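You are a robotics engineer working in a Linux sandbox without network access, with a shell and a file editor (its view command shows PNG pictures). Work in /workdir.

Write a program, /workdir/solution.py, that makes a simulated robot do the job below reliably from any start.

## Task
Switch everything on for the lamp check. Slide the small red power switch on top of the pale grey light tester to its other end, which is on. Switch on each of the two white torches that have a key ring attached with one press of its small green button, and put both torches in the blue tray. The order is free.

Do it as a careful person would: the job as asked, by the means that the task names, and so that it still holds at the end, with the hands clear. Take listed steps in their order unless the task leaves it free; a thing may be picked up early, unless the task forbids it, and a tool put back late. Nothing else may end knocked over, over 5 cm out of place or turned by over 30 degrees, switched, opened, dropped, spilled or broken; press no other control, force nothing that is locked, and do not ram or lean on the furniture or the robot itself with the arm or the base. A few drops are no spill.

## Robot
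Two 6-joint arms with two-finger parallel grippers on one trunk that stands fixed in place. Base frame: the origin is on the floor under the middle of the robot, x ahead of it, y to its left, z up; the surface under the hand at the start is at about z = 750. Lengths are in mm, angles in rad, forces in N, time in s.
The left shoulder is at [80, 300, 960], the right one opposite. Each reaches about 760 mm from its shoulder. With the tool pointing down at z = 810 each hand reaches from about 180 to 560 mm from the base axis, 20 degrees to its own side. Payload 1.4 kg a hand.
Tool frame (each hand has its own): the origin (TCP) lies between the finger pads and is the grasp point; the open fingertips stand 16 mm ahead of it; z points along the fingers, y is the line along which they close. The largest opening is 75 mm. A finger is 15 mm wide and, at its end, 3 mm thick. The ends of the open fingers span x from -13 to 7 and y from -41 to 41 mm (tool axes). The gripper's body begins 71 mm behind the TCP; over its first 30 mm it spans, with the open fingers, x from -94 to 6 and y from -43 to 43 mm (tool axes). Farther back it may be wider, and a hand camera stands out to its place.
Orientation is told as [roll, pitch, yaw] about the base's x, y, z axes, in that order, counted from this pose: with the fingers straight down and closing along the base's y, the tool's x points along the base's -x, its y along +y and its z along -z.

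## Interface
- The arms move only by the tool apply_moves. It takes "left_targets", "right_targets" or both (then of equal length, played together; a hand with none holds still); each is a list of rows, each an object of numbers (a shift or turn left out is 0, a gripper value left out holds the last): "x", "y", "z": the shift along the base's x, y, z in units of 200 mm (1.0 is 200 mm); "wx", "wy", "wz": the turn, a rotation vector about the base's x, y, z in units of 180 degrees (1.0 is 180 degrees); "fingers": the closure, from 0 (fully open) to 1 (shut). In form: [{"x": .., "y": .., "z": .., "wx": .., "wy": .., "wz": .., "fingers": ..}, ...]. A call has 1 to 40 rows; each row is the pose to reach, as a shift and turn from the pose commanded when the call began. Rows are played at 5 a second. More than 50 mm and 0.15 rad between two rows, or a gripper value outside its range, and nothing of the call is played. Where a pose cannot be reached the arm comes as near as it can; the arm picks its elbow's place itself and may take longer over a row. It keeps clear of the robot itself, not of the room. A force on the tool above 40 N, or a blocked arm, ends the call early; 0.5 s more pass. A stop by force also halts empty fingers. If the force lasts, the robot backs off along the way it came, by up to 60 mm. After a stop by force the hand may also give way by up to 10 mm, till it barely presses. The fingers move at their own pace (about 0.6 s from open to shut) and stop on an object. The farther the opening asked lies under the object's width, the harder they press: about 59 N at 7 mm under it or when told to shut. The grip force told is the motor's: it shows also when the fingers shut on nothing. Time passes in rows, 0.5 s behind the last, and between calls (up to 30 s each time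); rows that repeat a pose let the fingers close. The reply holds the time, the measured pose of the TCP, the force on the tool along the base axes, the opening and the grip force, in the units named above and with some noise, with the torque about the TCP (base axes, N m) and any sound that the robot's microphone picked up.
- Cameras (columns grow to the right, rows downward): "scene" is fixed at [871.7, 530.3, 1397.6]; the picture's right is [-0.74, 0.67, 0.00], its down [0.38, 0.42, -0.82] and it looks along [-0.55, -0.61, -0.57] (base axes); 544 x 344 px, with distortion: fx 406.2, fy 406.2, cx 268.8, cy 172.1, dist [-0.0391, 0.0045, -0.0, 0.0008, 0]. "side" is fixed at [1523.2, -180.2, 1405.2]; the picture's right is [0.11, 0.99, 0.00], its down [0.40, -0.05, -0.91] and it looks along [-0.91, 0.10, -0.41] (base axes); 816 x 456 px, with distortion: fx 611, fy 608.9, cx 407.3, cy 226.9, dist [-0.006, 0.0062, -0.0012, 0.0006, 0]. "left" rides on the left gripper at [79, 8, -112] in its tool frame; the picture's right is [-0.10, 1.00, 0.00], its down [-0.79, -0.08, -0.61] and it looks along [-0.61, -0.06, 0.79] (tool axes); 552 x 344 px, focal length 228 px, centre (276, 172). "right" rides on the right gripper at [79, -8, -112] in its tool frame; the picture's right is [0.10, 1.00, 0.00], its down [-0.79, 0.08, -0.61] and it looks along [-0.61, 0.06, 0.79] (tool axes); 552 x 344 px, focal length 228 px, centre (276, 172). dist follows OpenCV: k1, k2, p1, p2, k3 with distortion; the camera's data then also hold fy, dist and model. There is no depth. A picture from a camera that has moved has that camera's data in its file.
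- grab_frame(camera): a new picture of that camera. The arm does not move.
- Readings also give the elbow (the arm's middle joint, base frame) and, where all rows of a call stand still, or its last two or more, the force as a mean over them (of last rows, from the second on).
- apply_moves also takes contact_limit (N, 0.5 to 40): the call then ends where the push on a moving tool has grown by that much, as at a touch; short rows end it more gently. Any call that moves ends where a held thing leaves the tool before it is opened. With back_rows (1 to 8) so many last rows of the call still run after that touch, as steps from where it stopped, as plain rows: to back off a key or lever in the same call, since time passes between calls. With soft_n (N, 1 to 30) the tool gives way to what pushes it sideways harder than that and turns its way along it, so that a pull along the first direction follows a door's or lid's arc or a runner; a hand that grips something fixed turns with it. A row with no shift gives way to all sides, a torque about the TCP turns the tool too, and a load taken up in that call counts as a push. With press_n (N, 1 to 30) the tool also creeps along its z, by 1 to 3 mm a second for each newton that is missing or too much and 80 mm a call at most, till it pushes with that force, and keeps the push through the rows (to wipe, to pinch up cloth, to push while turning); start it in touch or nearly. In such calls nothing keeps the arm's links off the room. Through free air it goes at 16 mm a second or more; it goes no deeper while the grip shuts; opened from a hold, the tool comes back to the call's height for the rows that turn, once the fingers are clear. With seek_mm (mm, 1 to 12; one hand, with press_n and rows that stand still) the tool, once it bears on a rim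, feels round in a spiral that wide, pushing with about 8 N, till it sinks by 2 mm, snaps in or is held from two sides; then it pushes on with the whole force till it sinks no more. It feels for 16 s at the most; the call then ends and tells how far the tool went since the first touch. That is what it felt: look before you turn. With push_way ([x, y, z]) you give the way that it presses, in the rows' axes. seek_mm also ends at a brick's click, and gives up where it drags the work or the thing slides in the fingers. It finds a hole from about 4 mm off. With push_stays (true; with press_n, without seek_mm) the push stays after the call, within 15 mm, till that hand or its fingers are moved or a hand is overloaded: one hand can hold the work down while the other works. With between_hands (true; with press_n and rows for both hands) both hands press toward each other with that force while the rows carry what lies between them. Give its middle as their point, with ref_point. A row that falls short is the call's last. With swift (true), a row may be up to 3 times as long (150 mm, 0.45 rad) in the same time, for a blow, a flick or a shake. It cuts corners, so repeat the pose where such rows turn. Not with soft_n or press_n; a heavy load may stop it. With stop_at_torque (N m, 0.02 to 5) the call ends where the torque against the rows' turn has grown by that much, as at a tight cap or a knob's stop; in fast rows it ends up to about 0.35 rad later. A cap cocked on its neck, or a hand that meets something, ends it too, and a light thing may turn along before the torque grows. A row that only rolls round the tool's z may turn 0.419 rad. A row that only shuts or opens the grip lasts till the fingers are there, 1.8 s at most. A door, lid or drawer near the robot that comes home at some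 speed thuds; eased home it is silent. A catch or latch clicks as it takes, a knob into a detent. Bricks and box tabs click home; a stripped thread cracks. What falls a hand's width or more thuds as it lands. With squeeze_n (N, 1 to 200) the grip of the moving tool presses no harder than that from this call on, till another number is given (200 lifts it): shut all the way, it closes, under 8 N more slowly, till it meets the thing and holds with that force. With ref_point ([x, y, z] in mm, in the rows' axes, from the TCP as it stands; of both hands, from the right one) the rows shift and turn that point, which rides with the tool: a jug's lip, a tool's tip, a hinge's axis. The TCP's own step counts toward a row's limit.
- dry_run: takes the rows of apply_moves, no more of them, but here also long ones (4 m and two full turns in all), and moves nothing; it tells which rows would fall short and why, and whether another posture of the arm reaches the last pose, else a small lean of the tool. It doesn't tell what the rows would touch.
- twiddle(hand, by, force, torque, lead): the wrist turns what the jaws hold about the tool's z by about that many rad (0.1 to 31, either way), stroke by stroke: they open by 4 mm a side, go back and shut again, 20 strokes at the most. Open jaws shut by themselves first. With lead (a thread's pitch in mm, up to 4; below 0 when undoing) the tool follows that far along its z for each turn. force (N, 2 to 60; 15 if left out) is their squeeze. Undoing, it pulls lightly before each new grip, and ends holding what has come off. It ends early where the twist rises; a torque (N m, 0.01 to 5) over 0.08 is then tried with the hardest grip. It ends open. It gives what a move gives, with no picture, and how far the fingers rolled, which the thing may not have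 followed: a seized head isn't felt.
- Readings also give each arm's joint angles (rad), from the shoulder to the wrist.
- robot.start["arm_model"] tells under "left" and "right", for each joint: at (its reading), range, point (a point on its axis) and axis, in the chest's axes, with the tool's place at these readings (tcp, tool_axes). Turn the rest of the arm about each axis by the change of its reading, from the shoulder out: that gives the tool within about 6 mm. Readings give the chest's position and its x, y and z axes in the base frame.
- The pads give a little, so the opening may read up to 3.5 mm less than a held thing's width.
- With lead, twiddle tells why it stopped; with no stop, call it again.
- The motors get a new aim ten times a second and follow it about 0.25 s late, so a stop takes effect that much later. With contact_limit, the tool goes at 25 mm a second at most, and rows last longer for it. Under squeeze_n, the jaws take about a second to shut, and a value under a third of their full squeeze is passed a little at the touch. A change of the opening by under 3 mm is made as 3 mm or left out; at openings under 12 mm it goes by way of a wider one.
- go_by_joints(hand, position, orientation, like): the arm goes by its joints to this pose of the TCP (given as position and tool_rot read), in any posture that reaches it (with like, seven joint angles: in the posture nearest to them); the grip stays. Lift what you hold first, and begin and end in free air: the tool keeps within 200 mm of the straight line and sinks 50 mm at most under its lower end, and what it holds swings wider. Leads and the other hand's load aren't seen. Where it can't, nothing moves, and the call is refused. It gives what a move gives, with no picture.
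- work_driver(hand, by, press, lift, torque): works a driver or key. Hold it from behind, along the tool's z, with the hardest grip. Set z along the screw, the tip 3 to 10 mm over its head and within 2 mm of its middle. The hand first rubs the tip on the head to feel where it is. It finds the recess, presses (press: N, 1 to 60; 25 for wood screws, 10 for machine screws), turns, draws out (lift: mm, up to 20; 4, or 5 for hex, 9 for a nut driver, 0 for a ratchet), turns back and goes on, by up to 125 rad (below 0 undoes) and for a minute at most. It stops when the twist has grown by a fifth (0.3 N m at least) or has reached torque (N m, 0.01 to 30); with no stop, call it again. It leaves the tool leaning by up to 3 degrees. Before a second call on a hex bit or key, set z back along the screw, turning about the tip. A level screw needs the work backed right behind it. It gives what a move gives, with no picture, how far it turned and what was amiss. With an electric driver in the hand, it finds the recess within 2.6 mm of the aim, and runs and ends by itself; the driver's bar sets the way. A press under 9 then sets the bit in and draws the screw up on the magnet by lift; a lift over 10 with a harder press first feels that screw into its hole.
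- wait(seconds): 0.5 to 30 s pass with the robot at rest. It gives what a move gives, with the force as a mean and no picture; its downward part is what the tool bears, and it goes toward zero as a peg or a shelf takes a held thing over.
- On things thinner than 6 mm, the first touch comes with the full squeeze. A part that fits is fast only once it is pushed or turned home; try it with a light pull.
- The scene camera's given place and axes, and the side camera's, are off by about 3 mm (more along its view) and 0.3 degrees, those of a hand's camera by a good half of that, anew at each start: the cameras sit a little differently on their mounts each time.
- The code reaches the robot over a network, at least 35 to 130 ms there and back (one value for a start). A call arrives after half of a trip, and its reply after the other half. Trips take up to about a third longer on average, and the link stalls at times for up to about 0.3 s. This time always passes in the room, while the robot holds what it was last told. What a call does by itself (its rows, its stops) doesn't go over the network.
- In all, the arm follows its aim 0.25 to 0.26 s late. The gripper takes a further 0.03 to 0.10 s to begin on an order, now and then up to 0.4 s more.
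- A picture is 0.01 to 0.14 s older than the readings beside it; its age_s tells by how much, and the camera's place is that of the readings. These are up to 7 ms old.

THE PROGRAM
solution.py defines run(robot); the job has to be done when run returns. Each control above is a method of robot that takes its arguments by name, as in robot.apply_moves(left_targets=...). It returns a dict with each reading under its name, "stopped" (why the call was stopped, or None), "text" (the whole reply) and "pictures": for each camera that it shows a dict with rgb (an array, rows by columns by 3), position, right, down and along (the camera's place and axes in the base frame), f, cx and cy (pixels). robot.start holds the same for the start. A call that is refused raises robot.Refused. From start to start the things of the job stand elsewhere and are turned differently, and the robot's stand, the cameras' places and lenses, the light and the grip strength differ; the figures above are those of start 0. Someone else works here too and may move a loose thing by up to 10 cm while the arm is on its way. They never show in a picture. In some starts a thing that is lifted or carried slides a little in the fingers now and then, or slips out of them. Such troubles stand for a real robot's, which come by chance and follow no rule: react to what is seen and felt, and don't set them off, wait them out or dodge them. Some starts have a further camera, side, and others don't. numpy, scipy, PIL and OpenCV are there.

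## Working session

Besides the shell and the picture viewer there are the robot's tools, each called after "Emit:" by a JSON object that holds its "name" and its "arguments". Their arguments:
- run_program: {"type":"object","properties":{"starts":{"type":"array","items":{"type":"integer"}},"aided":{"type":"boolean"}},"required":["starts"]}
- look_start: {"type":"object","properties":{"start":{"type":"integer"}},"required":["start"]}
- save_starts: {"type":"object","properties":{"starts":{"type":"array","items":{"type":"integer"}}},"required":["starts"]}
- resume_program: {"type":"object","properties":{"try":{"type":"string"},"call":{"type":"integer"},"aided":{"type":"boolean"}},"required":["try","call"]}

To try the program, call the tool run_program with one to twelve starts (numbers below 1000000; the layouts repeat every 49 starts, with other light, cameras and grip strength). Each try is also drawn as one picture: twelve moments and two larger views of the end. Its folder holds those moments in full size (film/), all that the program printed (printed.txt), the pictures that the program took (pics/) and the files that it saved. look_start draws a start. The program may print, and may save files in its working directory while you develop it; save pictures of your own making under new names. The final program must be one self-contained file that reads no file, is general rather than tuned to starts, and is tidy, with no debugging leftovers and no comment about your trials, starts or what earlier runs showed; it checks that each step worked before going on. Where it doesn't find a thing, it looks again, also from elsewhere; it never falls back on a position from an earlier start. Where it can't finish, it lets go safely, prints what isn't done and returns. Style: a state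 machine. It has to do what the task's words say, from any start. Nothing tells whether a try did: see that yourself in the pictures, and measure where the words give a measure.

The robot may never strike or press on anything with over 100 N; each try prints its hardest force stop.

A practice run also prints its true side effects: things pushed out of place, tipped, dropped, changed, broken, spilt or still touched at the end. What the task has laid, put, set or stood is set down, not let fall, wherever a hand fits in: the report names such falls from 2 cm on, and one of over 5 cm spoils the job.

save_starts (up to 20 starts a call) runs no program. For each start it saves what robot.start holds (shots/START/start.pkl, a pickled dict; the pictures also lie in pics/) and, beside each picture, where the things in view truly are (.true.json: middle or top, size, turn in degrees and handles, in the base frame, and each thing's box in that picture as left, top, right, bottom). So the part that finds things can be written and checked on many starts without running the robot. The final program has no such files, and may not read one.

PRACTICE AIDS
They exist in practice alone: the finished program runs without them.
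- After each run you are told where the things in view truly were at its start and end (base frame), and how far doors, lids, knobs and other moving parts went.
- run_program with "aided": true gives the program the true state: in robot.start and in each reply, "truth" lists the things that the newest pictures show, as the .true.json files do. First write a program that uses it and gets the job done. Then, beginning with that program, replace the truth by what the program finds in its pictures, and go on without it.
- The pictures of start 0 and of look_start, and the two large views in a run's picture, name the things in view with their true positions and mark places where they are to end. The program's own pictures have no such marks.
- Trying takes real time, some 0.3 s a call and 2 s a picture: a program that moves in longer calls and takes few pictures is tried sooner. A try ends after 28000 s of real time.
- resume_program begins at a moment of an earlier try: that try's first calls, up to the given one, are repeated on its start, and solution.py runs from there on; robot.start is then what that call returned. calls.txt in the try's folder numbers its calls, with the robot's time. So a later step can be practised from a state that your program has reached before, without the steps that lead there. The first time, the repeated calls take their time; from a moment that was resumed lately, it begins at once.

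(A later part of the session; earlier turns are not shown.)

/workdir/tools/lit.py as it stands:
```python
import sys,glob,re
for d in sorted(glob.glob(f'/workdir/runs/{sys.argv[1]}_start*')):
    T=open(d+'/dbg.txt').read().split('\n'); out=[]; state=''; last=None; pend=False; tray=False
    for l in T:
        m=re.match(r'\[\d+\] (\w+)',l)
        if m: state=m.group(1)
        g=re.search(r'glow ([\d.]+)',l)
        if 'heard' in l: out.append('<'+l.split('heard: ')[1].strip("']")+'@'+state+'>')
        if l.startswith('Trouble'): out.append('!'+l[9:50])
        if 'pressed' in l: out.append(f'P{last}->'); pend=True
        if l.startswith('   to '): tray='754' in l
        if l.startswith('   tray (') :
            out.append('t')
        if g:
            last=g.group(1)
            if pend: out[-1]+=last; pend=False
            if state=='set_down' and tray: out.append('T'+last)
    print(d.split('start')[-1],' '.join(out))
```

Emit:
{"name": "run_program", "arguments": {"starts": [49,55,60,61,62,63,64,65,66,67,68,69]}}

```text
start 49: the program ran to its end; ended at 356 s after 248 calls; force stops 0; side effects: none; picture: runs/030_start49/film.png
truly, at the start (base frame, mm): tester power slider middle [547.0, 221.0, 817.0], slid to 0.0 (shut 0.0, open 10.0); torch middle [423.0, 75.0, 762.0], turned 155.0 degrees; blue parts tray middle [383.0, -273.0, 770.0], turned 144.0 degrees; torch middle [645.0, 36.0, 762.0], turned -40.0 degrees; light tester middle [490.0, 250.0, 781.0], turned -90.0 degrees; press ram middle [690.0, 470.0, 910.0], slid to -0.0 (shut 0.0, open 52.0); press lever middle [639.0, 512.0, 1002.0], turned to -0.0 degrees (shut 0.0, open 100.0); mating upper half middle [670.0, 138.0, 757.0], turned 41.0 degrees; index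 card middle [610.0, -570.0, 751.0], turned 90.0 degrees; lower shell middle [685.0, 99.0, 757.0], turned 71.0 degrees; hair tie middle [767.0, -362.0, 811.0], turned 90.0 degrees; tuck box lid middle [770.0, -370.0, 804.0], turned to -0.0 degrees (shut 0.0, open 150.0); microfibre cloth middle [398.0, -663.0, 753.0], its own corners [[506.0, -765.0, 753.0], [501.0, -561.0, 753.0], [295.0, -565.0, 753.0], [300.0, -769.0, 754.0]], 100% lying open; tuck box middle [767.0, -370.0, 777.0], turned 90.0 degrees; light module middle [686.0, 41.0, 757.0], turned -131.0 degrees; screw jar middle [560.0, 660.0, 780.0], turned 90.0 degrees
truly, at the end (base frame, mm): tester power slider middle [557.0, 221.0, 817.0], slid to 10.0 (shut 0.0, open 10.0); torch middle [366.0, -302.0, 766.0], turned -85.0 degrees; blue parts tray middle [385.0, -273.0, 770.0], turned 144.0 degrees; torch middle [410.0, -234.0, 766.0], turned 114.0 degrees; light tester middle [490.0, 250.0, 781.0], turned -90.0 degrees; press ram middle [690.0, 470.0, 910.0], slid to -0.0 (shut 0.0, open 52.0); mating upper half middle [670.0, 138.0, 757.0], turned 41.0 degrees; press lever middle [639.0, 512.0, 1002.0], turned to -0.0 degrees (shut 0.0, open 100.0); lower shell middle [685.0, 99.0, 757.0], turned 71.0 degrees; index card middle [610.0, -570.0, 751.0], turned 90.0 degrees; hair tie middle [767.0, -362.0, 811.0], turned 90.0 degrees; tuck box lid middle [770.0, -370.0, 804.0], turned to -0.0 degrees (shut 0.0, open 150.0); microfibre cloth middle [398.0, -663.0, 753.0], its own corners [[506.0, -765.0, 753.0], [501.0, -561.0, 753.0], [295.0, -565.0, 753.0], [300.0, -769.0, 754.0]], 100% lying open; tuck box middle [767.0, -370.0, 777.0], turned 90.0 degrees; light module middle [685.0, 40.0, 757.0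], turned -132.0 degrees; mating upper half middle [749.0, 135.0, 755.0], turned 161.0 degrees
truly, parts that move: tester power slider slides from 0 (shut) to 10 (open) mm: 0 at the start, 0 to 10 on the way, 10 at the end; press ram slides from 0 (shut) to 52 (open) mm: -0 at the start, -0 to -0 on the way, -0 at the end; press lever turns from 0 (shut) to 100 (open) degrees: -0 at the start, -0 to -0 on the way, -0 at the end; tuck box lid turns from 0 (shut) to 150 (open) degrees: -0 at the start, -0 to -0 on the way, -0 at the end; screwdriver direction slider slides from 0 (shut) to 7 (open) mm: 0 at the start, 0 to 0 on the way, 0 at the end; torch button slides from 0 (shut) to 1 (open) mm: -0 at the start, -0 to -0 on the way, -0 at the end
Done.

start 55: the program ran to its end; ended at 370 s after 257 calls; force stops 0; side effects: none; picture: runs/030_start55/film.png
truly, at the start (base frame, mm): tester power slider middle [597.0, 271.0, 817.0], slid to 0.0 (shut 0.0, open 10.0); torch middle [459.0, 136.0, 762.0], turned 95.0 degrees; blue parts tray middle [560.0, -134.0, 770.0], turned -120.0 degrees; torch middle [606.0, 153.0, 762.0], turned 114.0 degrees; light tester middle [540.0, 300.0, 781.0], turned -90.0 degrees; microfibre cloth middle [448.0, -613.0, 753.0], its own corners [[556.0, -715.0, 753.0], [551.0, -511.0, 753.0], [345.0, -515.0, 753.0], [350.0, -719.0, 754.0]], 100% lying open; mating upper half middle [720.0, 188.0, 757.0], turned 41.0 degrees; index card middle [660.0, -520.0, 751.0], turned 90.0 degrees; lower shell middle [735.0, 149.0, 757.0], turned 71.0 degrees; press ram middle [740.0, 520.0, 910.0], slid to -0.0 (shut 0.0, open 52.0); press lever middle [689.0, 562.0, 1002.0], turned to -0.0 degrees (shut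 0.0, open 100.0); light module middle [734.0, 89.0, 757.0], turned -131.0 degrees; hair tie middle [817.0, -312.0, 811.0], turned 90.0 degrees; tuck box lid middle [820.0, -320.0, 804.0], turned to -0.0 degrees (shut 0.0, open 150.0); mating upper half middle [780.0, 143.0, 757.0], turned -166.0 degrees; tuck box middle [817.0, -320.0, 777.0], turned 90.0 degrees
truly, at the end (base frame, mm): tester power slider middle [607.0, 271.0, 817.0], slid to 10.0 (shut 0.0, open 10.0); torch middle [526.0, -119.0, 767.0], turned 74.0 degrees; blue parts tray middle [560.0, -134.0, 770.0], turned -120.0 degrees; torch middle [592.0, -152.0, 766.0], turned -29.0 degrees; light tester middle [540.0, 300.0, 781.0], turned -90.0 degrees; microfibre cloth middle [448.0, -613.0, 753.0], its own corners [[556.0, -715.0, 753.0], [551.0, -511.0, 753.0], [345.0, -515.0, 753.0], [350.0, -719.0, 754.0]], 100% lying open; mating upper half middle [720.0, 188.0, 757.0], turned 41.0 degrees; index card middle [660.0, -520.0, 751.0], turned 90.0 degrees; lower shell middle [735.0, 149.0, 757.0], turned 71.0 degrees; press ram middle [740.0, 520.0, 910.0], slid to -0.0 (shut 0.0, open 52.0); light module middle [734.0, 89.0, 757.0], turned -131.0 degrees; press lever middle [689.0, 562.0, 1002.0], turned to -0.0 degrees (shut 0.0, open 100.0); hair tie middle [817.0, -312.0, 811.0], turned 90.0 degrees; tuck box lid middle [820.0, -320.0, 804.0], turned to -0.0 degrees (shut 0.0, open 150.0); mating upper half middle [780.0, 143.0, 757.0], turned -166.0 degrees; mating upper half middle [799.0, 185.0, 755.0], turned 161.0 degrees
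truly, parts that move: tester power slider slides from 0 (shut) to 10 (open) mm: 0 at the start, 0 to 10 on the way, 10 at the end; press ram slides from 0 (shut) to 52 (open) mm: -0 at the start, -0 to -0 on the way, -0 at the end; press lever turns from 0 (shut) to 100 (open) degrees: -0 at the start, -0 to -0 on the way, -0 at the end; tuck box lid turns from 0 (shut) to 150 (open) degrees: -0 at the start, -0 to -0 on the way, -0 at the end; screwdriver direction slider slides from 0 (shut) to 7 (open) mm: 0 at the start, 0 to 0 on the way, 0 at the end; torch button slides from 0 (shut) to 1 (open) mm: -0 at the start, -0 to 0.7 on the way, -0 at the end
Done.

start 60: the program ran to its end; ended at 370 s after 253 calls; force stops 0; side effects: none; picture: runs/030_start60/film.png
truly, at the start (base frame, mm): tester power slider middle [597.0, 171.0, 817.0], slid to 0.0 (shut 0.0, open 10.0); torch middle [529.0, 45.0, 762.0], turned -134.0 degrees; blue parts tray middle [479.0, -300.0, 770.0], turned 118.0 degrees; torch middle [627.0, 108.0, 762.0], turned -1.0 degrees; light tester middle [540.0, 200.0, 781.0], turned -90.0 degrees; press lever middle [689.0, 462.0, 1002.0], turned to -0.0 degrees (shut 0.0, open 100.0); press ram middle [740.0, 420.0, 910.0], slid to -0.0 (shut 0.0, open 52.0); screw jar middle [610.0, 610.0, 780.0], turned 90.0 degrees; steel parts dish middle [450.0, 670.0, 767.0], turned 90.0 degrees; mating upper half middle [720.0, 88.0, 757.0], turned 41.0 degrees; torch middle [690.0, 570.0, 762.0], turned 159.0 degrees; light module middle [731.0, -70.0, 755.0], turned -96.0 degrees; index card middle [660.0, -620.0, 751.0], turned 90.0 degrees; hair tie middle [817.0, -412.0, 811.0], turned 90.0 degrees; microfibre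 cloth middle [448.0, -713.0, 753.0], its own corners [[556.0, -815.0, 753.0], [551.0, -611.0, 753.0], [345.0, -615.0, 753.0], [350.0, -819.0, 754.0]], 100% lying open; light module middle [770.0, -109.0, 755.0], turned -80.0 degrees
truly, at the end (base frame, mm): tester power slider middle [607.0, 171.0, 817.0], slid to 10.0 (shut 0.0, open 10.0); torch middle [511.0, -283.0, 768.0], turned 104.0 degrees; blue parts tray middle [479.0, -300.0, 770.0], turned 118.0 degrees; torch middle [446.0, -315.0, 766.0], turned -75.0 degrees; light tester middle [540.0, 200.0, 781.0], turned -90.0 degrees; press lever middle [689.0, 462.0, 1002.0], turned to -0.0 degrees (shut 0.0, open 100.0); press ram middle [740.0, 420.0, 910.0], slid to -0.0 (shut 0.0, open 52.0); screw jar middle [610.0, 610.0, 780.0], turned 90.0 degrees; steel parts dish middle [450.0, 670.0, 767.0], turned 90.0 degrees; mating upper half middle [720.0, 88.0, 757.0], turned 41.0 degrees; torch middle [690.0, 570.0, 762.0], turned 159.0 degrees; light module middle [731.0, -70.0, 755.0], turned -96.0 degrees; index card middle [660.0, -620.0, 751.0], turned 90.0 degrees; hair tie middle [817.0, -412.0, 811.0], turned 90.0 degrees; microfibre cloth middle [448.0, -713.0, 753.0], its own corners [[556.0, -815.0, 753.0], [551.0, -611.0, 753.0], [345.0, -615.0, 753.0], [350.0, -819.0, 754.0]], 100% lying open; lower shell middle [735.0, 49.0, 757.0], turned 71.0 degrees
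truly, parts that move: tester power slider slides from 0 (shut) to 10 (open) mm: 0 at the start, 0 to 10 on the way, 10 at the end; press lever turns from 0 (shut) to 100 (open) degrees: -0 at the start, -0 to -0 on the way, -0 at the end; press ram slides from 0 (shut) to 52 (open) mm: -0 at the start, -0 to -0 on the way, -0 at the end; tuck box lid turns from 0 (shut) to 150 (open) degrees: -0 at the start, -0 to -0 on the way, -0 at the end; screwdriver direction slider slides from 0 (shut) to 7 (open) mm: 0 at the start, 0 to 0 on the way, 0 at the end; torch button slides from 0 (shut) to 1 (open) mm: -0 at the start, -0 to 0.8 on the way, -0 at the end
Done.

start 61: the program ran to its end; ended at 314 s after 226 calls; force stops 0; side effects: none; picture: runs/030_start61/film.png
truly, at the start (base frame, mm): tester power slider middle [497.0, 221.0, 817.0], slid to 0.0 (shut 0.0, open 10.0); torch middle [337.0, 24.0, 762.0], turned 61.0 degrees; blue parts tray middle [438.0, -306.0, 770.0], turned -146.0 degrees; torch middle [473.0, -108.0, 762.0], turned -172.0 degrees; light tester middle [440.0, 250.0, 781.0], turned -90.0 degrees; press ram middle [640.0, 470.0, 910.0], slid to -0.0 (shut 0.0, open 52.0); mating upper half middle [620.0, 138.0, 757.0], turned 41.0 degrees; press lever middle [589.0, 512.0, 1002.0], turned to -0.0 degrees (shut 0.0, open 100.0); hair tie middle [717.0, -362.0, 811.0], turned 90.0 degrees; lower shell middle [635.0, 99.0, 757.0], turned 71.0 degrees; tuck box lid middle [720.0, -370.0, 804.0], turned to -0.0 degrees (shut 0.0, open 150.0); index card middle [560.0, -570.0, 751.0], turned 90.0 degrees; tuck box middle [717.0, -370.0, 777.0], turned 90.0 degrees; mating upper half middle [699.0, 135.0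, 755.0], turned 161.0 degrees; mating upper half middle [680.0, 93.0, 757.0], turned -166.0 degrees; light module middle [634.0, 39.0, 757.0], turned -131.0 degrees
truly, at the end (base frame, mm): tester power slider middle [507.0, 221.0, 817.0], slid to 10.0 (shut 0.0, open 10.0); torch middle [457.0, -337.0, 768.0], turned -86.0 degrees; blue parts tray middle [438.0, -306.0, 770.0], turned -146.0 degrees; torch middle [399.0, -286.0, 766.0], turned 153.0 degrees; light tester middle [440.0, 250.0, 781.0], turned -90.0 degrees; press ram middle [640.0, 470.0, 910.0], slid to -0.0 (shut 0.0, open 52.0); mating upper half middle [620.0, 138.0, 757.0], turned 41.0 degrees; press lever middle [589.0, 512.0, 1002.0], turned to -0.0 degrees (shut 0.0, open 100.0); hair tie middle [717.0, -362.0, 811.0], turned 90.0 degrees; lower shell middle [635.0, 99.0, 757.0], turned 71.0 degrees; tuck box lid middle [720.0, -370.0, 804.0], turned to -0.0 degrees (shut 0.0, open 150.0); index card middle [560.0, -570.0, 751.0], turned 90.0 degrees; tuck box middle [717.0, -370.0, 777.0], turned 90.0 degrees; mating upper half middle [699.0, 135.0, 755.0], turned 161.0 degrees; mating upper half middle [680.0, 93.0, 757.0], turned -166.0 degrees; light module middle [634.0, 39.0, 757.0], turned -131.0 degrees
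truly, parts that move: tester power slider slides from 0 (shut) to 10 (open) mm: 0 at the start, 0 to 10 on the way, 10 at the end; press ram slides from 0 (shut) to 52 (open) mm: -0 at the start, -0 to -0 on the way, -0 at the end; press lever turns from 0 (shut) to 100 (open) degrees: -0 at the start, -0 to -0 on the way, -0 at the end; tuck box lid turns from 0 (shut) to 150 (open) degrees: -0 at the start, -0 to -0 on the way, -0 at the end; screwdriver direction slider slides from 0 (shut) to 7 (open) mm: 0 at the start, 0 to 0 on the way, 0 at the end; torch button slides from 0 (shut) to 1 (open) mm: -0 at the start, -0 to -0 on the way, -0 at the end
Done.

start 62: the program ran to its end; ended at 304 s after 224 calls; force stops 0; side effects: none; picture: runs/030_start62/film.png
truly, at the start (base frame, mm): tester power slider middle [497.0, 221.0, 817.0], slid to 0.0 (shut 0.0, open 10.0); torch middle [390.0, -23.0, 762.0], turned -17.0 degrees; blue parts tray middle [444.0, -291.0, 770.0], turned 164.0 degrees; torch middle [549.0, -59.0, 762.0], turned 74.0 degrees; light tester middle [440.0, 250.0, 781.0], turned -90.0 degrees; press ram middle [640.0, 470.0, 910.0], slid to -0.0 (shut 0.0, open 52.0); mating upper half middle [620.0, 138.0, 757.0], turned 41.0 degrees; press lever middle [589.0, 512.0, 1002.0], turned to -0.0 degrees (shut 0.0, open 100.0); hair tie middle [717.0, -362.0, 811.0], turned 90.0 degrees; lower shell middle [635.0, 99.0, 757.0], turned 71.0 degrees; tuck box lid middle [720.0, -370.0, 804.0], turned to -0.0 degrees (shut 0.0, open 150.0); index card middle [560.0, -570.0, 751.0], turned 90.0 degrees; tuck box middle [717.0, -370.0, 777.0], turned 90.0 degrees; mating upper half middle [699.0, 135.0, 755.0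], turned 161.0 degrees; mating upper half middle [680.0, 93.0, 757.0], turned -166.0 degrees; light module middle [634.0, 39.0, 757.0], turned -131.0 degrees
truly, at the end (base frame, mm): tester power slider middle [507.0, 221.0, 817.0], slid to 10.0 (shut 0.0, open 10.0); torch middle [433.0, -326.0, 766.0], turned -73.0 degrees; blue parts tray middle [444.0, -291.0, 770.0], turned 164.0 degrees; torch middle [476.0, -263.0, 766.0], turned 30.0 degrees; light tester middle [440.0, 250.0, 781.0], turned -90.0 degrees; press ram middle [640.0, 470.0, 910.0], slid to -0.0 (shut 0.0, open 52.0); mating upper half middle [620.0, 138.0, 757.0], turned 41.0 degrees; press lever middle [589.0, 512.0, 1002.0], turned to -0.0 degrees (shut 0.0, open 100.0); hair tie middle [717.0, -362.0, 811.0], turned 90.0 degrees; lower shell middle [635.0, 99.0, 757.0], turned 71.0 degrees; tuck box lid middle [720.0, -370.0, 804.0], turned to -0.0 degrees (shut 0.0, open 150.0); index card middle [560.0, -570.0, 751.0], turned 90.0 degrees; tuck box middle [717.0, -370.0, 777.0], turned 90.0 degrees; mating upper half middle [699.0, 135.0, 755.0], turned 161.0 degrees; mating upper half middle [680.0, 93.0, 757.0], turned -166.0 degrees; light module middle [634.0, 39.0, 757.0], turned -131.0 degrees
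truly, parts that move: tester power slider slides from 0 (shut) to 10 (open) mm: 0 at the start, 0 to 10 on the way, 10 at the end; press ram slides from 0 (shut) to 52 (open) mm: -0 at the start, -0 to -0 on the way, -0 at the end; press lever turns from 0 (shut) to 100 (open) degrees: -0 at the start, -0 to -0 on the way, -0 at the end; tuck box lid turns from 0 (shut) to 150 (open) degrees: -0 at the start, -0 to -0 on the way, -0 at the end; torch button slides from 0 (shut) to 1 (open) mm: -0 at the start, -0 to -0 on the way, -0 at the end
Done.

start 63: the program ran to its end; ended at 363 s after 246 calls; force stops 0; side effects: none; picture: runs/030_start63/film.png
truly, at the start (base frame, mm): tester power slider middle [597.0, 221.0, 817.0], slid to 0.0 (shut 0.0, open 10.0); torch middle [520.0, -125.0, 762.0], turned -143.0 degrees; blue parts tray middle [544.0, -307.0, 770.0], turned 135.0 degrees; torch middle [604.0, -21.0, 762.0], turned 134.0 degrees; light tester middle [540.0, 250.0, 781.0], turned -90.0 degrees; mating upper half middle [720.0, 138.0, 757.0], turned 41.0 degrees; press lever middle [689.0, 512.0, 1002.0], turned to -0.0 degrees (shut 0.0, open 100.0); press ram middle [740.0, 470.0, 910.0], slid to -0.0 (shut 0.0, open 52.0); microfibre cloth middle [448.0, -663.0, 753.0], its own corners [[556.0, -765.0, 753.0], [551.0, -561.0, 753.0], [345.0, -565.0, 753.0], [350.0, -769.0, 754.0]], 100% lying open; index card middle [660.0, -570.0, 751.0], turned 90.0 degrees; lower shell middle [735.0, 99.0, 757.0], turned 71.0 degrees; hair tie middle [817.0, -362.0, 811.0], turned 90.0 degrees; tuck box lid middle [820.0, -370.0, 804.0], turned to -0.0 degrees (shut 0.0, open 150.0); screw jar middle [610.0, 660.0, 780.0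], turned 90.0 degrees; tuck box middle [817.0, -370.0, 777.0], turned 90.0 degrees; light module middle [734.0, 39.0, 757.0], turned -131.0 degrees
truly, at the end (base frame, mm): tester power slider middle [607.0, 221.0, 817.0], slid to 10.0 (shut 0.0, open 10.0); torch middle [589.0, -404.0, 766.0], turned -180.0 degrees; blue parts tray middle [615.0, -377.0, 770.0], turned 135.0 degrees; torch middle [655.0, -369.0, 767.0], turned -44.0 degrees; light tester middle [540.0, 250.0, 781.0], turned -90.0 degrees; mating upper half middle [720.0, 138.0, 757.0], turned 41.0 degrees; press lever middle [689.0, 512.0, 1002.0], turned to -0.0 degrees (shut 0.0, open 100.0); press ram middle [740.0, 470.0, 910.0], slid to -0.0 (shut 0.0, open 52.0); microfibre cloth middle [448.0, -663.0, 753.0], its own corners [[556.0, -765.0, 753.0], [551.0, -561.0, 753.0], [345.0, -565.0, 753.0], [350.0, -769.0, 754.0]], 100% lying open; index card middle [660.0, -570.0, 751.0], turned 90.0 degrees; lower shell middle [735.0, 99.0, 757.0], turned 71.0 degrees; hair tie middle [817.0, -362.0, 811.0], turned 90.0 degrees; tuck box lid middle [820.0, -370.0, 804.0], turned to -0.0 degrees (shut 0.0, open 150.0); screw jar middle [610.0, 660.0, 780.0], turned 90.0 degrees; light module middle [734.0, 39.0, 757.0], turned -131.0 degrees; tuck box middle [817.0, -370.0, 777.0], turned 90.0 degrees
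truly, parts that move: tester power slider slides from 0 (shut) to 10 (open) mm: 0 at the start, 0 to 10 on the way, 10 at the end; press lever turns from 0 (shut) to 100 (open) degrees: -0 at the start, -0 to -0 on the way, -0 at the end; press ram slides from 0 (shut) to 52 (open) mm: -0 at the start, -0 to -0 on the way, -0 at the end; tuck box lid turns from 0 (shut) to 150 (open) degrees: -0 at the start, -0 to -0 on the way, -0 at the end; screwdriver direction slider slides from 0 (shut) to 7 (open) mm: 0 at the start, 0 to 0 on the way, 0 at the end; torch button slides from 0 (shut) to 1 (open) mm: -0 at the start, -0 to 0.8 on the way, -0 at the end
Done.

start 64: the program ran to its end; ended at 272 s after 189 calls; force stops 0; side effects: none; picture: runs/030_start64/film.png
truly, at the start (base frame, mm): tester power slider middle [497.0, 221.0, 817.0], slid to 0.0 (shut 0.0, open 10.0); torch middle [466.0, 132.0, 762.0], turned -50.0 degrees; blue parts tray middle [368.0, -315.0, 770.0], turned -1.0 degrees; torch middle [459.0, -54.0, 762.0], turned 23.0 degrees; light tester middle [440.0, 250.0, 781.0], turned -90.0 degrees; mating upper half middle [620.0, 138.0, 757.0], turned 41.0 degrees; hair tie middle [717.0, -362.0, 811.0], turned 90.0 degrees; lower shell middle [635.0, 99.0, 757.0], turned 71.0 degrees; tuck box lid middle [720.0, -370.0, 804.0], turned to -0.0 degrees (shut 0.0, open 150.0); index card middle [560.0, -570.0, 751.0], turned 90.0 degrees; tuck box middle [717.0, -370.0, 777.0], turned 90.0 degrees; mating upper half middle [699.0, 135.0, 755.0], turned 161.0 degrees; mating upper half middle [680.0, 93.0, 757.0], turned -166.0 degrees; light module middle [634.0, 39.0, 757.0], turned -131.0 degrees; light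 module middle [670.0, -59.0, 755.0], turned -80.0 degrees; light module middle [631.0, -20.0, 755.0], turned -96.0 degrees
truly, at the end (base frame, mm): tester power slider middle [507.0, 221.0, 817.0], slid to 10.0 (shut 0.0, open 10.0); torch middle [368.0, -362.0, 767.0], turned -165.0 degrees; blue parts tray middle [368.0, -315.0, 770.0], turned -1.0 degrees; torch middle [369.0, -280.0, 766.0], turned 44.0 degrees; light tester middle [440.0, 250.0, 781.0], turned -90.0 degrees; mating upper half middle [620.0, 138.0, 757.0], turned 41.0 degrees; hair tie middle [717.0, -362.0, 811.0], turned 90.0 degrees; lower shell middle [635.0, 99.0, 757.0], turned 71.0 degrees; tuck box lid middle [720.0, -370.0, 804.0], turned to -0.0 degrees (shut 0.0, open 150.0); index card middle [560.0, -570.0, 751.0], turned 90.0 degrees; tuck box middle [717.0, -370.0, 777.0], turned 90.0 degrees; mating upper half middle [699.0, 135.0, 755.0], turned 161.0 degrees; mating upper half middle [680.0, 93.0, 757.0], turned -166.0 degrees; light module middle [634.0, 39.0, 757.0], turned -131.0 degrees; cordless screwdriver middle [769.0, 257.0, 770.0], turned -147.0 degrees; light module middle [670.0, -59.0, 755.0], turned -80.0 degrees
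truly, parts that move: tester power slider slides from 0 (shut) to 10 (open) mm: 0 at the start, 0 to 10 on the way, 10 at the end; tuck box lid turns from 0 (shut) to 150 (open) degrees: -0 at the start, -0 to -0 on the way, -0 at the end; press ram slides from 0 (shut) to 52 (open) mm: -0 at the start, -0 to -0 on the way, -0 at the end; torch button slides from 0 (shut) to 1 (open) mm: -0 at the start, -0 to -0 on the way, -0 at the end
Done.

start 65: the program ran to its end; ended at 399 s after 267 calls; force stops 0; side effects: none; picture: runs/030_start65/film.png
truly, at the start (base frame, mm): tester power slider middle [547.0, 221.0, 817.0], slid to 0.0 (shut 0.0, open 10.0); torch middle [529.0, 4.0, 762.0], turned -91.0 degrees; blue parts tray middle [403.0, -192.0, 770.0], turned -38.0 degrees; torch middle [594.0, -140.0, 762.0], turned -172.0 degrees; light tester middle [490.0, 250.0, 781.0], turned -90.0 degrees; press ram middle [690.0, 470.0, 910.0], slid to -0.0 (shut 0.0, open 52.0); mating upper half middle [670.0, 138.0, 757.0], turned 41.0 degrees; press lever middle [639.0, 512.0, 1002.0], turned to -0.0 degrees (shut 0.0, open 100.0); index card middle [610.0, -570.0, 751.0], turned 90.0 degrees; lower shell middle [685.0, 99.0, 757.0], turned 71.0 degrees; microfibre cloth middle [398.0, -663.0, 753.0], its own corners [[506.0, -765.0, 753.0], [501.0, -561.0, 753.0], [295.0, -565.0, 753.0], [300.0, -769.0, 754.0]], 100% lying open; tuck box lid middle [770.0, -370.0, 804.0], turned to -0.0 degrees (shut 0.0, open 150.0); tuck box middle [767.0, -370.0, 777.0], turned 90.0 degrees; light module middle [684.0, 39.0, 757.0], turned -131.0 degrees; mating upper half middle [749.0, 135.0, 755.0], turned 161.0 degrees; screw jar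 middle [560.0, 660.0, 780.0], turned 90.0 degrees
truly, at the end (base frame, mm): tester power slider middle [557.0, 221.0, 817.0], slid to 10.0 (shut 0.0, open 10.0); torch middle [365.0, -164.0, 767.0], turned -127.0 degrees; blue parts tray middle [387.0, -134.0, 770.0], turned -37.0 degrees; torch button middle [391.0, -77.0, 767.0], slid to -0.0 (shut 0.0, open 1.0); torch middle [394.0, -89.0, 766.0], turned 158.0 degrees; light tester middle [490.0, 250.0, 781.0], turned -90.0 degrees; mating upper half middle [670.0, 138.0, 757.0], turned 41.0 degrees; press ram middle [690.0, 470.0, 910.0], slid to -0.0 (shut 0.0, open 52.0); press lever middle [639.0, 512.0, 1002.0], turned to -0.0 degrees (shut 0.0, open 100.0); index card middle [610.0, -570.0, 751.0], turned 90.0 degrees; lower shell middle [685.0, 99.0, 757.0], turned 71.0 degrees; hair tie middle [767.0, -362.0, 811.0], turned 90.0 degrees; microfibre cloth middle [398.0, -663.0, 753.0], its own corners [[506.0, -765.0, 753.0], [501.0, -561.0, 753.0], [295.0, -565.0, 753.0], [300.0, -769.0, 754.0]], 100% lying open; tuck box lid middle [770.0, -370.0, 804.0], turned to -0.0 degrees (shut 0.0, open 150.0); tuck box middle [767.0, -370.0, 777.0], turned 90.0 degrees; light module middle [684.0, 39.0, 757.0], turned -131.0 degrees
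truly, parts that move: tester power slider slides from 0 (shut) to 10 (open) mm: 0 at the start, 0 to 10 on the way, 10 at the end; press ram slides from 0 (shut) to 52 (open) mm: -0 at the start, -0 to -0 on the way, -0 at the end; press lever turns from 0 (shut) to 100 (open) degrees: -0 at the start, -0 to -0 on the way, -0 at the end; tuck box lid turns from 0 (shut) to 150 (open) degrees: -0 at the start, -0 to -0 on the way, -0 at the end; screwdriver direction slider slides from 0 (shut) to 7 (open) mm: 0 at the start, 0 to 0 on the way, 0 at the end; torch button slides from 0 (shut) to 1 (open) mm: -0 at the start, -0 to 0.7 on the way, -0 at the end
Done.

start 66: the program ran to its end; ended at 360 s after 250 calls; force stops 0; side effects: none; picture: runs/030_start66/film.png
truly, at the start (base frame, mm): tester power slider middle [547.0, 221.0, 817.0], slid to 0.0 (shut 0.0, open 10.0); torch middle [459.0, 50.0, 762.0], turned -165.0 degrees; blue parts tray middle [427.0, -326.0, 770.0], turned -142.0 degrees; torch middle [599.0, 150.0, 762.0], turned -66.0 degrees; light tester middle [490.0, 250.0, 781.0], turned -90.0 degrees; press ram middle [690.0, 470.0, 910.0], slid to -0.0 (shut 0.0, open 52.0); press lever middle [639.0, 512.0, 1002.0], turned to -0.0 degrees (shut 0.0, open 100.0); mating upper half middle [670.0, 138.0, 757.0], turned 41.0 degrees; index card middle [610.0, -570.0, 751.0], turned 90.0 degrees; lower shell middle [685.0, 99.0, 757.0], turned 71.0 degrees; hair tie middle [767.0, -362.0, 811.0], turned 90.0 degrees; tuck box lid middle [770.0, -370.0, 804.0], turned to -0.0 degrees (shut 0.0, open 150.0); microfibre cloth middle [398.0, -663.0, 753.0], its own corners [[506.0, -765.0, 753.0], [501.0, -561.0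, 753.0], [295.0, -565.0, 753.0], [300.0, -769.0, 754.0]], 100% lying open; tuck box middle [767.0, -370.0, 777.0], turned 90.0 degrees; light module middle [684.0, 39.0, 757.0], turned -131.0 degrees; screw jar middle [560.0, 660.0, 780.0], turned 90.0 degrees
truly, at the end (base frame, mm): tester power slider middle [557.0, 221.0, 817.0], slid to 10.0 (shut 0.0, open 10.0); torch middle [449.0, -356.0, 766.0], turned -112.0 degrees; blue parts tray middle [427.0, -326.0, 770.0], turned -142.0 degrees; torch middle [405.0, -298.0, 767.0], turned 128.0 degrees; light tester middle [490.0, 250.0, 781.0], turned -90.0 degrees; press ram middle [690.0, 470.0, 910.0], slid to -0.0 (shut 0.0, open 52.0); press lever middle [639.0, 512.0, 1002.0], turned to -0.0 degrees (shut 0.0, open 100.0); mating upper half middle [670.0, 138.0, 757.0], turned 41.0 degrees; lower shell middle [685.0, 99.0, 757.0], turned 71.0 degrees; index card middle [610.0, -570.0, 751.0], turned 90.0 degrees; hair tie middle [767.0, -362.0, 811.0], turned 90.0 degrees; microfibre cloth middle [398.0, -663.0, 753.0], its own corners [[506.0, -765.0, 753.0], [501.0, -561.0, 753.0], [295.0, -565.0, 753.0], [300.0, -769.0, 754.0]], 100% lying open; tuck box lid middle [770.0, -370.0, 804.0], turned to -0.0 degrees (shut 0.0, open 150.0); tuck box middle [767.0, -370.0, 777.0], turned 90.0 degrees; screw jar middle [560.0, 660.0, 780.0], turned 90.0 degrees; light module middle [684.0, 39.0, 757.0], turned -131.0 degrees
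truly, parts that move: tester power slider slides from 0 (shut) to 10 (open) mm: 0 at the start, 0 to 10 on the way, 10 at the end; press ram slides from 0 (shut) to 52 (open) mm: -0 at the start, -0 to -0 on the way, -0 at the end; press lever turns from 0 (shut) to 100 (open) degrees: -0 at the start, -0 to -0 on the way, -0 at the end; tuck box lid turns from 0 (shut) to 150 (open) degrees: -0 at the start, -0 to -0 on the way, -0 at the end; torch button slides from 0 (shut) to 1 (open) mm: -0 at the start, -0 to -0 on the way, -0 at the end
Done.

start 67: the program ran to its end; ended at 348 s after 244 calls; force stops 0; side effects: none; picture: runs/030_start67/film.png
truly, at the start (base frame, mm): tester power slider middle [597.0, 171.0, 817.0], slid to 0.0 (shut 0.0, open 10.0); torch middle [526.0, 92.0, 762.0], turned 157.0 degrees; blue parts tray middle [434.0, -260.0, 770.0], turned 151.0 degrees; torch middle [598.0, -45.0, 762.0], turned 52.0 degrees; light tester middle [540.0, 200.0, 781.0], turned -90.0 degrees; press lever middle [689.0, 462.0, 1002.0], turned to -0.0 degrees (shut 0.0, open 100.0); press ram middle [740.0, 420.0, 910.0], slid to -0.0 (shut 0.0, open 52.0); screw jar middle [610.0, 610.0, 780.0], turned 90.0 degrees; steel parts dish middle [450.0, 670.0, 767.0], turned 90.0 degrees; mating upper half middle [720.0, 88.0, 757.0], turned 41.0 degrees; torch middle [690.0, 570.0, 762.0], turned 159.0 degrees; light module middle [731.0, -70.0, 755.0], turned -96.0 degrees; microfibre cloth middle [448.0, -713.0, 753.0], its own corners [[556.0, -815.0, 753.0], [551.0, -611.0, 753.0], [345.0, -615.0, 753.0], [350.0, -819.0, 754.0]], 100% lying open; index card middle [660.0, -620.0, 751.0], turned 90.0 degrees; hair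 tie middle [817.0, -412.0, 811.0], turned 90.0 degrees; lower shell middle [735.0, 49.0, 757.0], turned 71.0 degrees
truly, at the end (base frame, mm): tester power slider middle [607.0, 171.0, 817.0], slid to 10.0 (shut 0.0, open 10.0); torch middle [450.0, -229.0, 767.0], turned 105.0 degrees; blue parts tray middle [434.0, -260.0, 770.0], turned 151.0 degrees; torch middle [414.0, -292.0, 766.0], turned -28.0 degrees; light tester middle [540.0, 200.0, 781.0], turned -90.0 degrees; press lever middle [689.0, 462.0, 1002.0], turned to -0.0 degrees (shut 0.0, open 100.0); press ram middle [740.0, 420.0, 910.0], slid to -0.0 (shut 0.0, open 52.0); screw jar middle [610.0, 610.0, 780.0], turned 90.0 degrees; steel parts dish middle [450.0, 670.0, 767.0], turned 90.0 degrees; mating upper half middle [720.0, 88.0, 757.0], turned 41.0 degrees; torch middle [690.0, 570.0, 762.0], turned 159.0 degrees; microfibre cloth middle [448.0, -713.0, 753.0], its own corners [[556.0, -815.0, 753.0], [551.0, -611.0, 753.0], [345.0, -615.0, 753.0], [350.0, -819.0, 754.0]], 100% lying open; light module middle [731.0, -70.0, 755.0], turned -96.0 degrees; lower shell middle [735.0, 49.0, 757.0], turned 71.0 degrees; index card middle [660.0, -620.0, 751.0], turned 90.0 degrees; hair tie middle [817.0, -412.0, 811.0], turned 90.0 degrees
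truly, parts that move: tester power slider slides from 0 (shut) to 10 (open) mm: 0 at the start, 0 to 10 on the way, 10 at the end; press lever turns from 0 (shut) to 100 (open) degrees: -0 at the start, -0 to -0 on the way, -0 at the end; press ram slides from 0 (shut) to 52 (open) mm: -0 at the start, -0 to -0 on the way, -0 at the end; tuck box lid turns from 0 (shut) to 150 (open) degrees: -0 at the start, -0 to -0 on the way, -0 at the end; screwdriver direction slider slides from 0 (shut) to 7 (open) mm: 0 at the start, 0 to 0 on the way, 0 at the end; torch button slides from 0 (shut) to 1 (open) mm: -0 at the start, -0 to -0 on the way, -0 at the end
Done.

start 68: the program ran to its end; ended at 301 s after 219 calls; force stops 0; side effects: none; picture: runs/030_start68/film.png
truly, at the start (base frame, mm): tester power slider middle [547.0, 171.0, 817.0], slid to 0.0 (shut 0.0, open 10.0); torch middle [360.0, -31.0, 762.0], turned 99.0 degrees; blue parts tray middle [454.0, -297.0, 770.0], turned 120.0 degrees; torch middle [596.0, -88.0, 762.0], turned 29.0 degrees; light tester middle [490.0, 200.0, 781.0], turned -90.0 degrees; press lever middle [639.0, 462.0, 1002.0], turned to -0.0 degrees (shut 0.0, open 100.0); press ram middle [690.0, 420.0, 910.0], slid to -0.0 (shut 0.0, open 52.0); screw jar middle [560.0, 610.0, 780.0], turned 90.0 degrees; mating upper half middle [670.0, 88.0, 757.0], turned 41.0 degrees; torch middle [640.0, 570.0, 762.0], turned 159.0 degrees; light module middle [681.0, -70.0, 755.0], turned -96.0 degrees; hair tie middle [767.0, -412.0, 811.0], turned 90.0 degrees; steel parts dish middle [400.0, 670.0, 767.0], turned 90.0 degrees; light module middle [720.0, -109.0, 755.0], turned -80.0 degrees; tuck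 box lid middle [770.0, -420.0, 804.0], turned to -0.0 degrees (shut 0.0, open 150.0); tuck box middle [767.0, -420.0, 777.0], turned 90.0 degrees
truly, at the end (base frame, mm): tester power slider middle [557.0, 171.0, 817.0], slid to 10.0 (shut 0.0, open 10.0); torch middle [486.0, -281.0, 766.0], turned -30.0 degrees; blue parts tray middle [454.0, -297.0, 770.0], turned 120.0 degrees; torch middle [432.0, -315.0, 766.0], turned -75.0 degrees; light tester middle [490.0, 200.0, 781.0], turned -90.0 degrees; press lever middle [639.0, 462.0, 1002.0], turned to -0.0 degrees (shut 0.0, open 100.0); press ram middle [690.0, 420.0, 910.0], slid to -0.0 (shut 0.0, open 52.0); mating upper half middle [670.0, 88.0, 757.0], turned 41.0 degrees; torch middle [640.0, 570.0, 762.0], turned 159.0 degrees; light module middle [681.0, -70.0, 755.0], turned -96.0 degrees; steel parts dish middle [400.0, 670.0, 767.0], turned 90.0 degrees; hair tie middle [767.0, -412.0, 811.0], turned 90.0 degrees; light module middle [720.0, -109.0, 755.0], turned -80.0 degrees; tuck box lid middle [770.0, -420.0, 804.0], turned to -0.0 degrees (shut 0.0, open 150.0); lower shell middle [685.0, 49.0, 757.0], turned 71.0 degrees; tuck box middle [767.0, -420.0, 777.0], turned 90.0 degrees
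truly, parts that move: tester power slider slides from 0 (shut) to 10 (open) mm: 0 at the start, 0 to 10 on the way, 10 at the end; press lever turns from 0 (shut) to 100 (open) degrees: -0 at the start, -0 to -0 on the way, -0 at the end; press ram slides from 0 (shut) to 52 (open) mm: -0 at the start, -0 to -0 on the way, -0 at the end; tuck box lid turns from 0 (shut) to 150 (open) degrees: -0 at the start, -0 to -0 on the way, -0 at the end
Done.

start 69: the program ran to its end; ended at 303 s after 211 calls; force stops 0; side effects: none; picture: runs/030_start69/film.png
truly, at the start (base frame, mm): tester power slider middle [547.0, 221.0, 817.0], slid to 0.0 (shut 0.0, open 10.0); torch middle [417.0, -44.0, 762.0], turned 13.0 degrees; blue parts tray middle [377.0, -264.0, 770.0], turned -77.0 degrees; torch middle [596.0, 45.0, 762.0], turned 4.0 degrees; light tester middle [490.0, 250.0, 781.0], turned -90.0 degrees; press ram middle [690.0, 470.0, 910.0], slid to -0.0 (shut 0.0, open 52.0); mating upper half middle [670.0, 138.0, 757.0], turned 41.0 degrees; press lever middle [639.0, 512.0, 1002.0], turned to -0.0 degrees (shut 0.0, open 100.0); index card middle [610.0, -570.0, 751.0], turned 90.0 degrees; lower shell middle [685.0, 99.0, 757.0], turned 71.0 degrees; hair tie middle [767.0, -362.0, 811.0], turned 90.0 degrees; tuck box lid middle [770.0, -370.0, 804.0], turned to -0.0 degrees (shut 0.0, open 150.0); microfibre cloth middle [398.0, -663.0, 753.0], its own corners [[506.0, -765.0, 753.0], [501.0, -561.0, 753.0], [295.0, -565.0, 753.0], [300.0, -769.0, 754.0]], 100% lying open; tuck box middle [767.0, -370.0, 777.0], turned 90.0 degrees; light module middle [684.0, 39.0, 757.0], turned -131.0 degrees; mating upper half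 middle [749.0, 135.0, 755.0], turned 161.0 degrees
truly, at the end (base frame, mm): tester power slider middle [557.0, 221.0, 817.0], slid to 10.0 (shut 0.0, open 10.0); torch middle [413.0, -256.0, 767.0], turned -75.0 degrees; blue parts tray middle [377.0, -264.0, 770.0], turned -77.0 degrees; torch middle [342.0, -270.0, 767.0], turned -76.0 degrees; light tester middle [490.0, 250.0, 781.0], turned -90.0 degrees; press ram middle [690.0, 470.0, 910.0], slid to -0.0 (shut 0.0, open 52.0); mating upper half middle [670.0, 138.0, 757.0], turned 41.0 degrees; press lever middle [639.0, 512.0, 1002.0], turned to -0.0 degrees (shut 0.0, open 100.0); lower shell middle [685.0, 99.0, 757.0], turned 71.0 degrees; index card middle [610.0, -570.0, 751.0], turned 90.0 degrees; hair tie middle [767.0, -362.0, 811.0], turned 90.0 degrees; tuck box lid middle [770.0, -370.0, 804.0], turned to -0.0 degrees (shut 0.0, open 150.0); microfibre cloth middle [398.0, -663.0, 753.0], its own corners [[506.0, -765.0, 753.0], [501.0, -561.0, 753.0], [295.0, -565.0, 753.0], [300.0, -769.0, 754.0]], 100% lying open; tuck box middle [767.0, -370.0, 777.0], turned 90.0 degrees; light module middle [684.0, 39.0, 757.0], turned -131.0 degrees; mating upper half middle [749.0, 135.0, 755.0], turned 161.0 degrees
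truly, parts that move: tester power slider slides from 0 (shut) to 10 (open) mm: 0 at the start, 0 to 10 on the way, 10 at the end; press ram slides from 0 (shut) to 52 (open) mm: -0 at the start, -0 to -0 on the way, -0 at the end; press lever turns from 0 (shut) to 100 (open) degrees: -0 at the start, -0 to -0 on the way, -0 at the end; tuck box lid turns from 0 (shut) to 150 (open) degrees: -0 at the start, -0 to -0 on the way, -0 at the end; screwdriver direction slider slides from 0 (shut) to 7 (open) mm: 0 at the start, 0 to 0 on the way, 0 at the end
Done.
```

```bash
cd /workdir && python tools/lit.py 030 | sed "s/', 'stopped in row . ([a-z]* hand): the held thing left the tool; the commanded pose is now the measured one/+stop/g"; for s in 63 65; do grep -E "watch|tray \(|^\[.*(carry|press|pick)| to |lowered" runs/030_start$s/dbg.txt | cut -c1-130; done; echo; grep -h watch runs/030_*/dbg.txt | python -c "
import sys,re
import numpy as np
n=0;none=0;far=[]
for l in sys.stdin:
    n+=1
    if 'None' in l: none+=1; far.append(l.strip()); continue
    x=[float(a) for a in re.findall(r'-?\d+\.?\d*',l)]
    if np.hypot(x[0],x[1])>8: far.append(l.strip())
print(n,none); print('\n'.join(far))"
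```

```text
49 <click@press> P1.2->2.66 t T1.35 <click@press> P1.35->2.87 t T1.2
55 <click+stop@press> P1.19->2.75 t T2.65 <click@press> P1.35->2.68 t T1.52
60 <click@press> P1.49->2.73 t T1.21 <click@press> P1.29->2.66 t T1.32
61 P1.37->1.38 P1.36->3.35 t T1.87 <click@press> P1.27->2.74 t T1.1
62 <click@press> P1.44->3.19 t T1.66 P1.5->3.04 t T1.23
63 <click@press> P1.23->2.67 t T1.1 <click@press> P1.46->2.83 t T1.1
64 <click@press> P1.17->2.67 t T1.97 <click@press> P1.16->2.69 t T1.12
65 <click@press> P1.46->3.01 t T1.1 <click@press> P1.51->2.84 t T1.11
66 <click@press> P1.56->2.89 t T1.24 <click@press> P1.59->3.04 t T1.56
67 <click@press> P1.48->2.77 t T1.14 <click@press> P1.17->2.89 t T2.32
68 <click+stop@press> P1.42->2.73 t T2.25 <click@press> P1.58->2.98 t T1.77
69 <click@press> P1.25->2.35 t T1.63 <click@press> P1.28->2.93 t T1.54
   watch (array([-0.,  0.,  0.]), 0.81, 0.93) 0.93
   watch (array([-3.,  2.,  0.]), 0.71, 0.83) 0.82
[95] pick
[110] carry
   watch (array([ 70., -70.,   0.]), 0.85, 0.93) 0.11
   watch (array([-2.,  2.,  0.]), 0.69, 0.85) 0.84
   to [450. -75. 750.] -60 0.27
   lowered [0.1 0.5 0.1] 30.9
   watch (array([0., 0., 0.]), 0.8, 0.93) 0.93
   watch (array([-2.,  2.,  0.]), 0.68, 0.85) 0.84
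[141] press
   watch (array([0., 0., 0.]), 0.82, 0.93) 0.93
   watch (array([-2.,  2.,  0.]), 0.69, 0.85) 0.84
[170] pick
[185] carry
   watch (array([0., 0., 0.]), 0.82, 0.93) 0.93
   watch (array([-2.,  2.,  0.]), 0.69, 0.85) 0.84
   to [ 587.9 -402.1  754. ] -180 0.95
   tray (array([ 613.8, -375.7,  750. ]), 45.3, 0.84, array([0.79, 0.51])) [ 586. -385.  866.] True 126
   lowered [0.7 0.7 1.4] 31.1
   watch (array([-6., -7.,  0.]), 0.64, 0.65) 0.69
   watch (array([-2.,  2.,  0.]), 0.59, 0.71) 0.7
[226] pick
[238] carry
   watch (array([-0., -1.,  0.]), 0.82, 0.86) 0.86
   watch (array([-2.,  1.,  0.]), 0.68, 0.77) 0.76
   to [475. -50. 750.] 120 0.26
   lowered [-0.8  0.8 -0.1] 30.9
   watch (array([-0., -1.,  0.]), 0.86, 0.86) 0.86
   watch (array([-2.,  1.,  0.]), 0.69, 0.77) 0.76
[268] press
   watch (array([-1., -1.,  0.]), 0.87, 0.87) 0.86
   watch (array([-2.,  2.,  0.]), 0.69, 0.77) 0.76
[290] pick
[306] carry
   watch (array([-0., -0.,  0.]), 0.8, 0.86) 0.86
   watch (array([-3.,  2.,  0.]), 0.68, 0.77) 0.76
   to [ 654.7 -365.6  754. ] -45 0.87
   tray (array([ 613.4, -375.5,  750. ]), 45.1, 0.95, array([0.86, 0.5 ])) [ 628. -337.  861.] True 215
   lowered [-0.1  0.8  1.5] 30.9
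   watch (array([-2.,  2.,  0.]), 0.71, 0.61) 0.61
   watch (array([-8., -1.,  0.]), 0.68, 0.74) 0.72
[112] pick
[129] carry
   watch (array([-16.,  58.,   0.]), 0.72, 0.9) 0.2
   watch (array([-4.,  2.,  0.]), 0.55, 0.62) 0.62
   to [375.  75. 750.] -105 0.25
   lowered [ 0.4 -0.1 -0.3] 30.5
   watch (array([-0.,  0.,  0.]), 0.8, 0.93) 0.93
   watch (array([-8., -4.,  0.]), 0.72, 0.73) 0.72
[160] press
   watch (array([0., 0., 0.]), 0.65, 0.81) 0.81
   watch (array([-8., -4.,  0.]), 0.67, 0.73) 0.72
[193] pick
[209] carry
   watch (array([-0.,  0.,  0.]), 0.78, 0.93) 0.93
   watch (array([-8., -4.,  0.]), 0.73, 0.73) 0.72
   to [ 365.6 -162.7  754. ] -127 0.95
   tray (array([ 388.1, -133.1,  750. ]), -127.0, 0.7, array([0.85, 0.32])) [ 367. -163.  864.] True 141
   lowered [-0.3  0.1  1.2] 31.2
   watch (array([-5.,  2.,  0.]), 0.73, 0.58) 0.6
   watch (array([-10.,  -4.,   0.]), 0.64, 0.6) 0.59
[240] pick
[257] carry
   watch None 0.34
   watch (array([-7., -6.,  0.]), 0.53, 0.38) 0.38
   to [375.  75. 750.] -105 0.22
   lowered [-1.4  1.2  1. ] 31.0
   watch (array([-1., -0.,  0.]), 0.78, 0.85) 0.84
   watch (array([-9., -5.,  0.]), 0.71, 0.65) 0.63
[293] press
   watch (array([-1., -1.,  0.]), 0.65, 0.73) 0.73
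   watch (array([-8., -4.,  0.]), 0.73, 0.64) 0.63
[327] pick
[343] carry
   watch (array([-1., -0.,  0.]), 0.77, 0.85) 0.84
   watch (array([-9., -5.,  0.]), 0.71, 0.65) 0.63
   to [392.2 -91.1 754. ] 158 0.87
   tray (array([ 388.3, -134.9,  750. ]), -127.4, 0.75, array([0.78, 0.52])) [397. -89. 861.] True 235
   lowered [1.1 2.4 1.4] 31.2

218 1
watch (array([ -6., -12.,   0.]), 0.58, 0.59) 0.66
watch (array([  1., -10.,   0.]), 0.64, 0.84) 0.88
watch (array([  1., -11.,   0.]), 0.66, 0.86) 0.88
watch (array([  2., -12.,   0.]), 0.68, 0.86) 0.88
watch (array([  1., -11.,   0.]), 0.59, 0.83) 0.86
watch (array([  1., -12.,   0.]), 0.67, 0.86) 0.89
watch (array([  2., -11.,   0.]), 0.68, 0.58) 0.62
watch (array([  1., -11.,   0.]), 0.6, 0.75) 0.78
watch (array([  2., -12.,   0.]), 0.6, 0.75) 0.78
watch (array([  1., -12.,   0.]), 0.59, 0.75) 0.79
watch (array([  2., -12.,   0.]), 0.67, 0.79) 0.81
watch (array([ 70., -70.,   0.]), 0.85, 0.93) 0.11
watch (array([-6., -7.,  0.]), 0.64, 0.65) 0.69
watch (array([ -6., -13.,   0.]), 0.49, 0.56) 0.64
watch (array([ -4., -13.,   0.]), 0.61, 0.56) 0.63
watch (array([-8., -1.,  0.]), 0.68, 0.74) 0.72
watch (array([-16.,  58.,   0.]), 0.72, 0.9) 0.2
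watch (array([-8., -4.,  0.]), 0.72, 0.73) 0.72
watch (array([-8., -4.,  0.]), 0.67, 0.73) 0.72
watch (array([-8., -4.,  0.]), 0.73, 0.73) 0.72
watch (array([-10.,  -4.,   0.]), 0.64, 0.6) 0.59
watch None 0.34
watch (array([-7., -6.,  0.]), 0.53, 0.38) 0.38
watch (array([-9., -5.,  0.]), 0.71, 0.65) 0.63
watch (array([-8., -4.,  0.]), 0.73, 0.64) 0.63
watch (array([-9., -5.,  0.]), 0.71, 0.65) 0.63
watch (array([-10.,  -3.,   0.]), 0.5, 0.85) 0.89
watch (array([-10.,  -8.,   0.]), 0.49, 0.68) 0.67
watch (array([-10.,  -3.,   0.]), 0.51, 0.85) 0.89
watch (array([-10.,  -9.,   0.]), 0.55, 0.68) 0.67
watch (array([-10.,  -3.,   0.]), 0.5, 0.85) 0.89
watch (array([-11.,  -9.,   0.]), 0.5, 0.67) 0.66
watch (array([-10.,  -3.,   0.]), 0.5, 0.84) 0.89
watch (array([-10.,  -9.,   0.]), 0.51, 0.68) 0.67
watch (array([-11.,  -8.,   0.]), 0.49, 0.7) 0.69
watch (array([-10.,  -3.,   0.]), 0.5, 0.47) 0.53
watch (array([-10.,  -8.,   0.]), 0.48, 0.53) 0.53
watch (array([-10.,  -8.,   0.]), 0.47, 0.64) 0.63
watch (array([-10.,  -3.,   0.]), 0.49, 0.76) 0.8
watch (array([-11.,  -9.,   0.]), 0.51, 0.61) 0.6
watch (array([-10.,  -4.,   0.]), 0.48, 0.79) 0.83
watch (array([-11.,  -8.,   0.]), 0.51, 0.64) 0.63
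```

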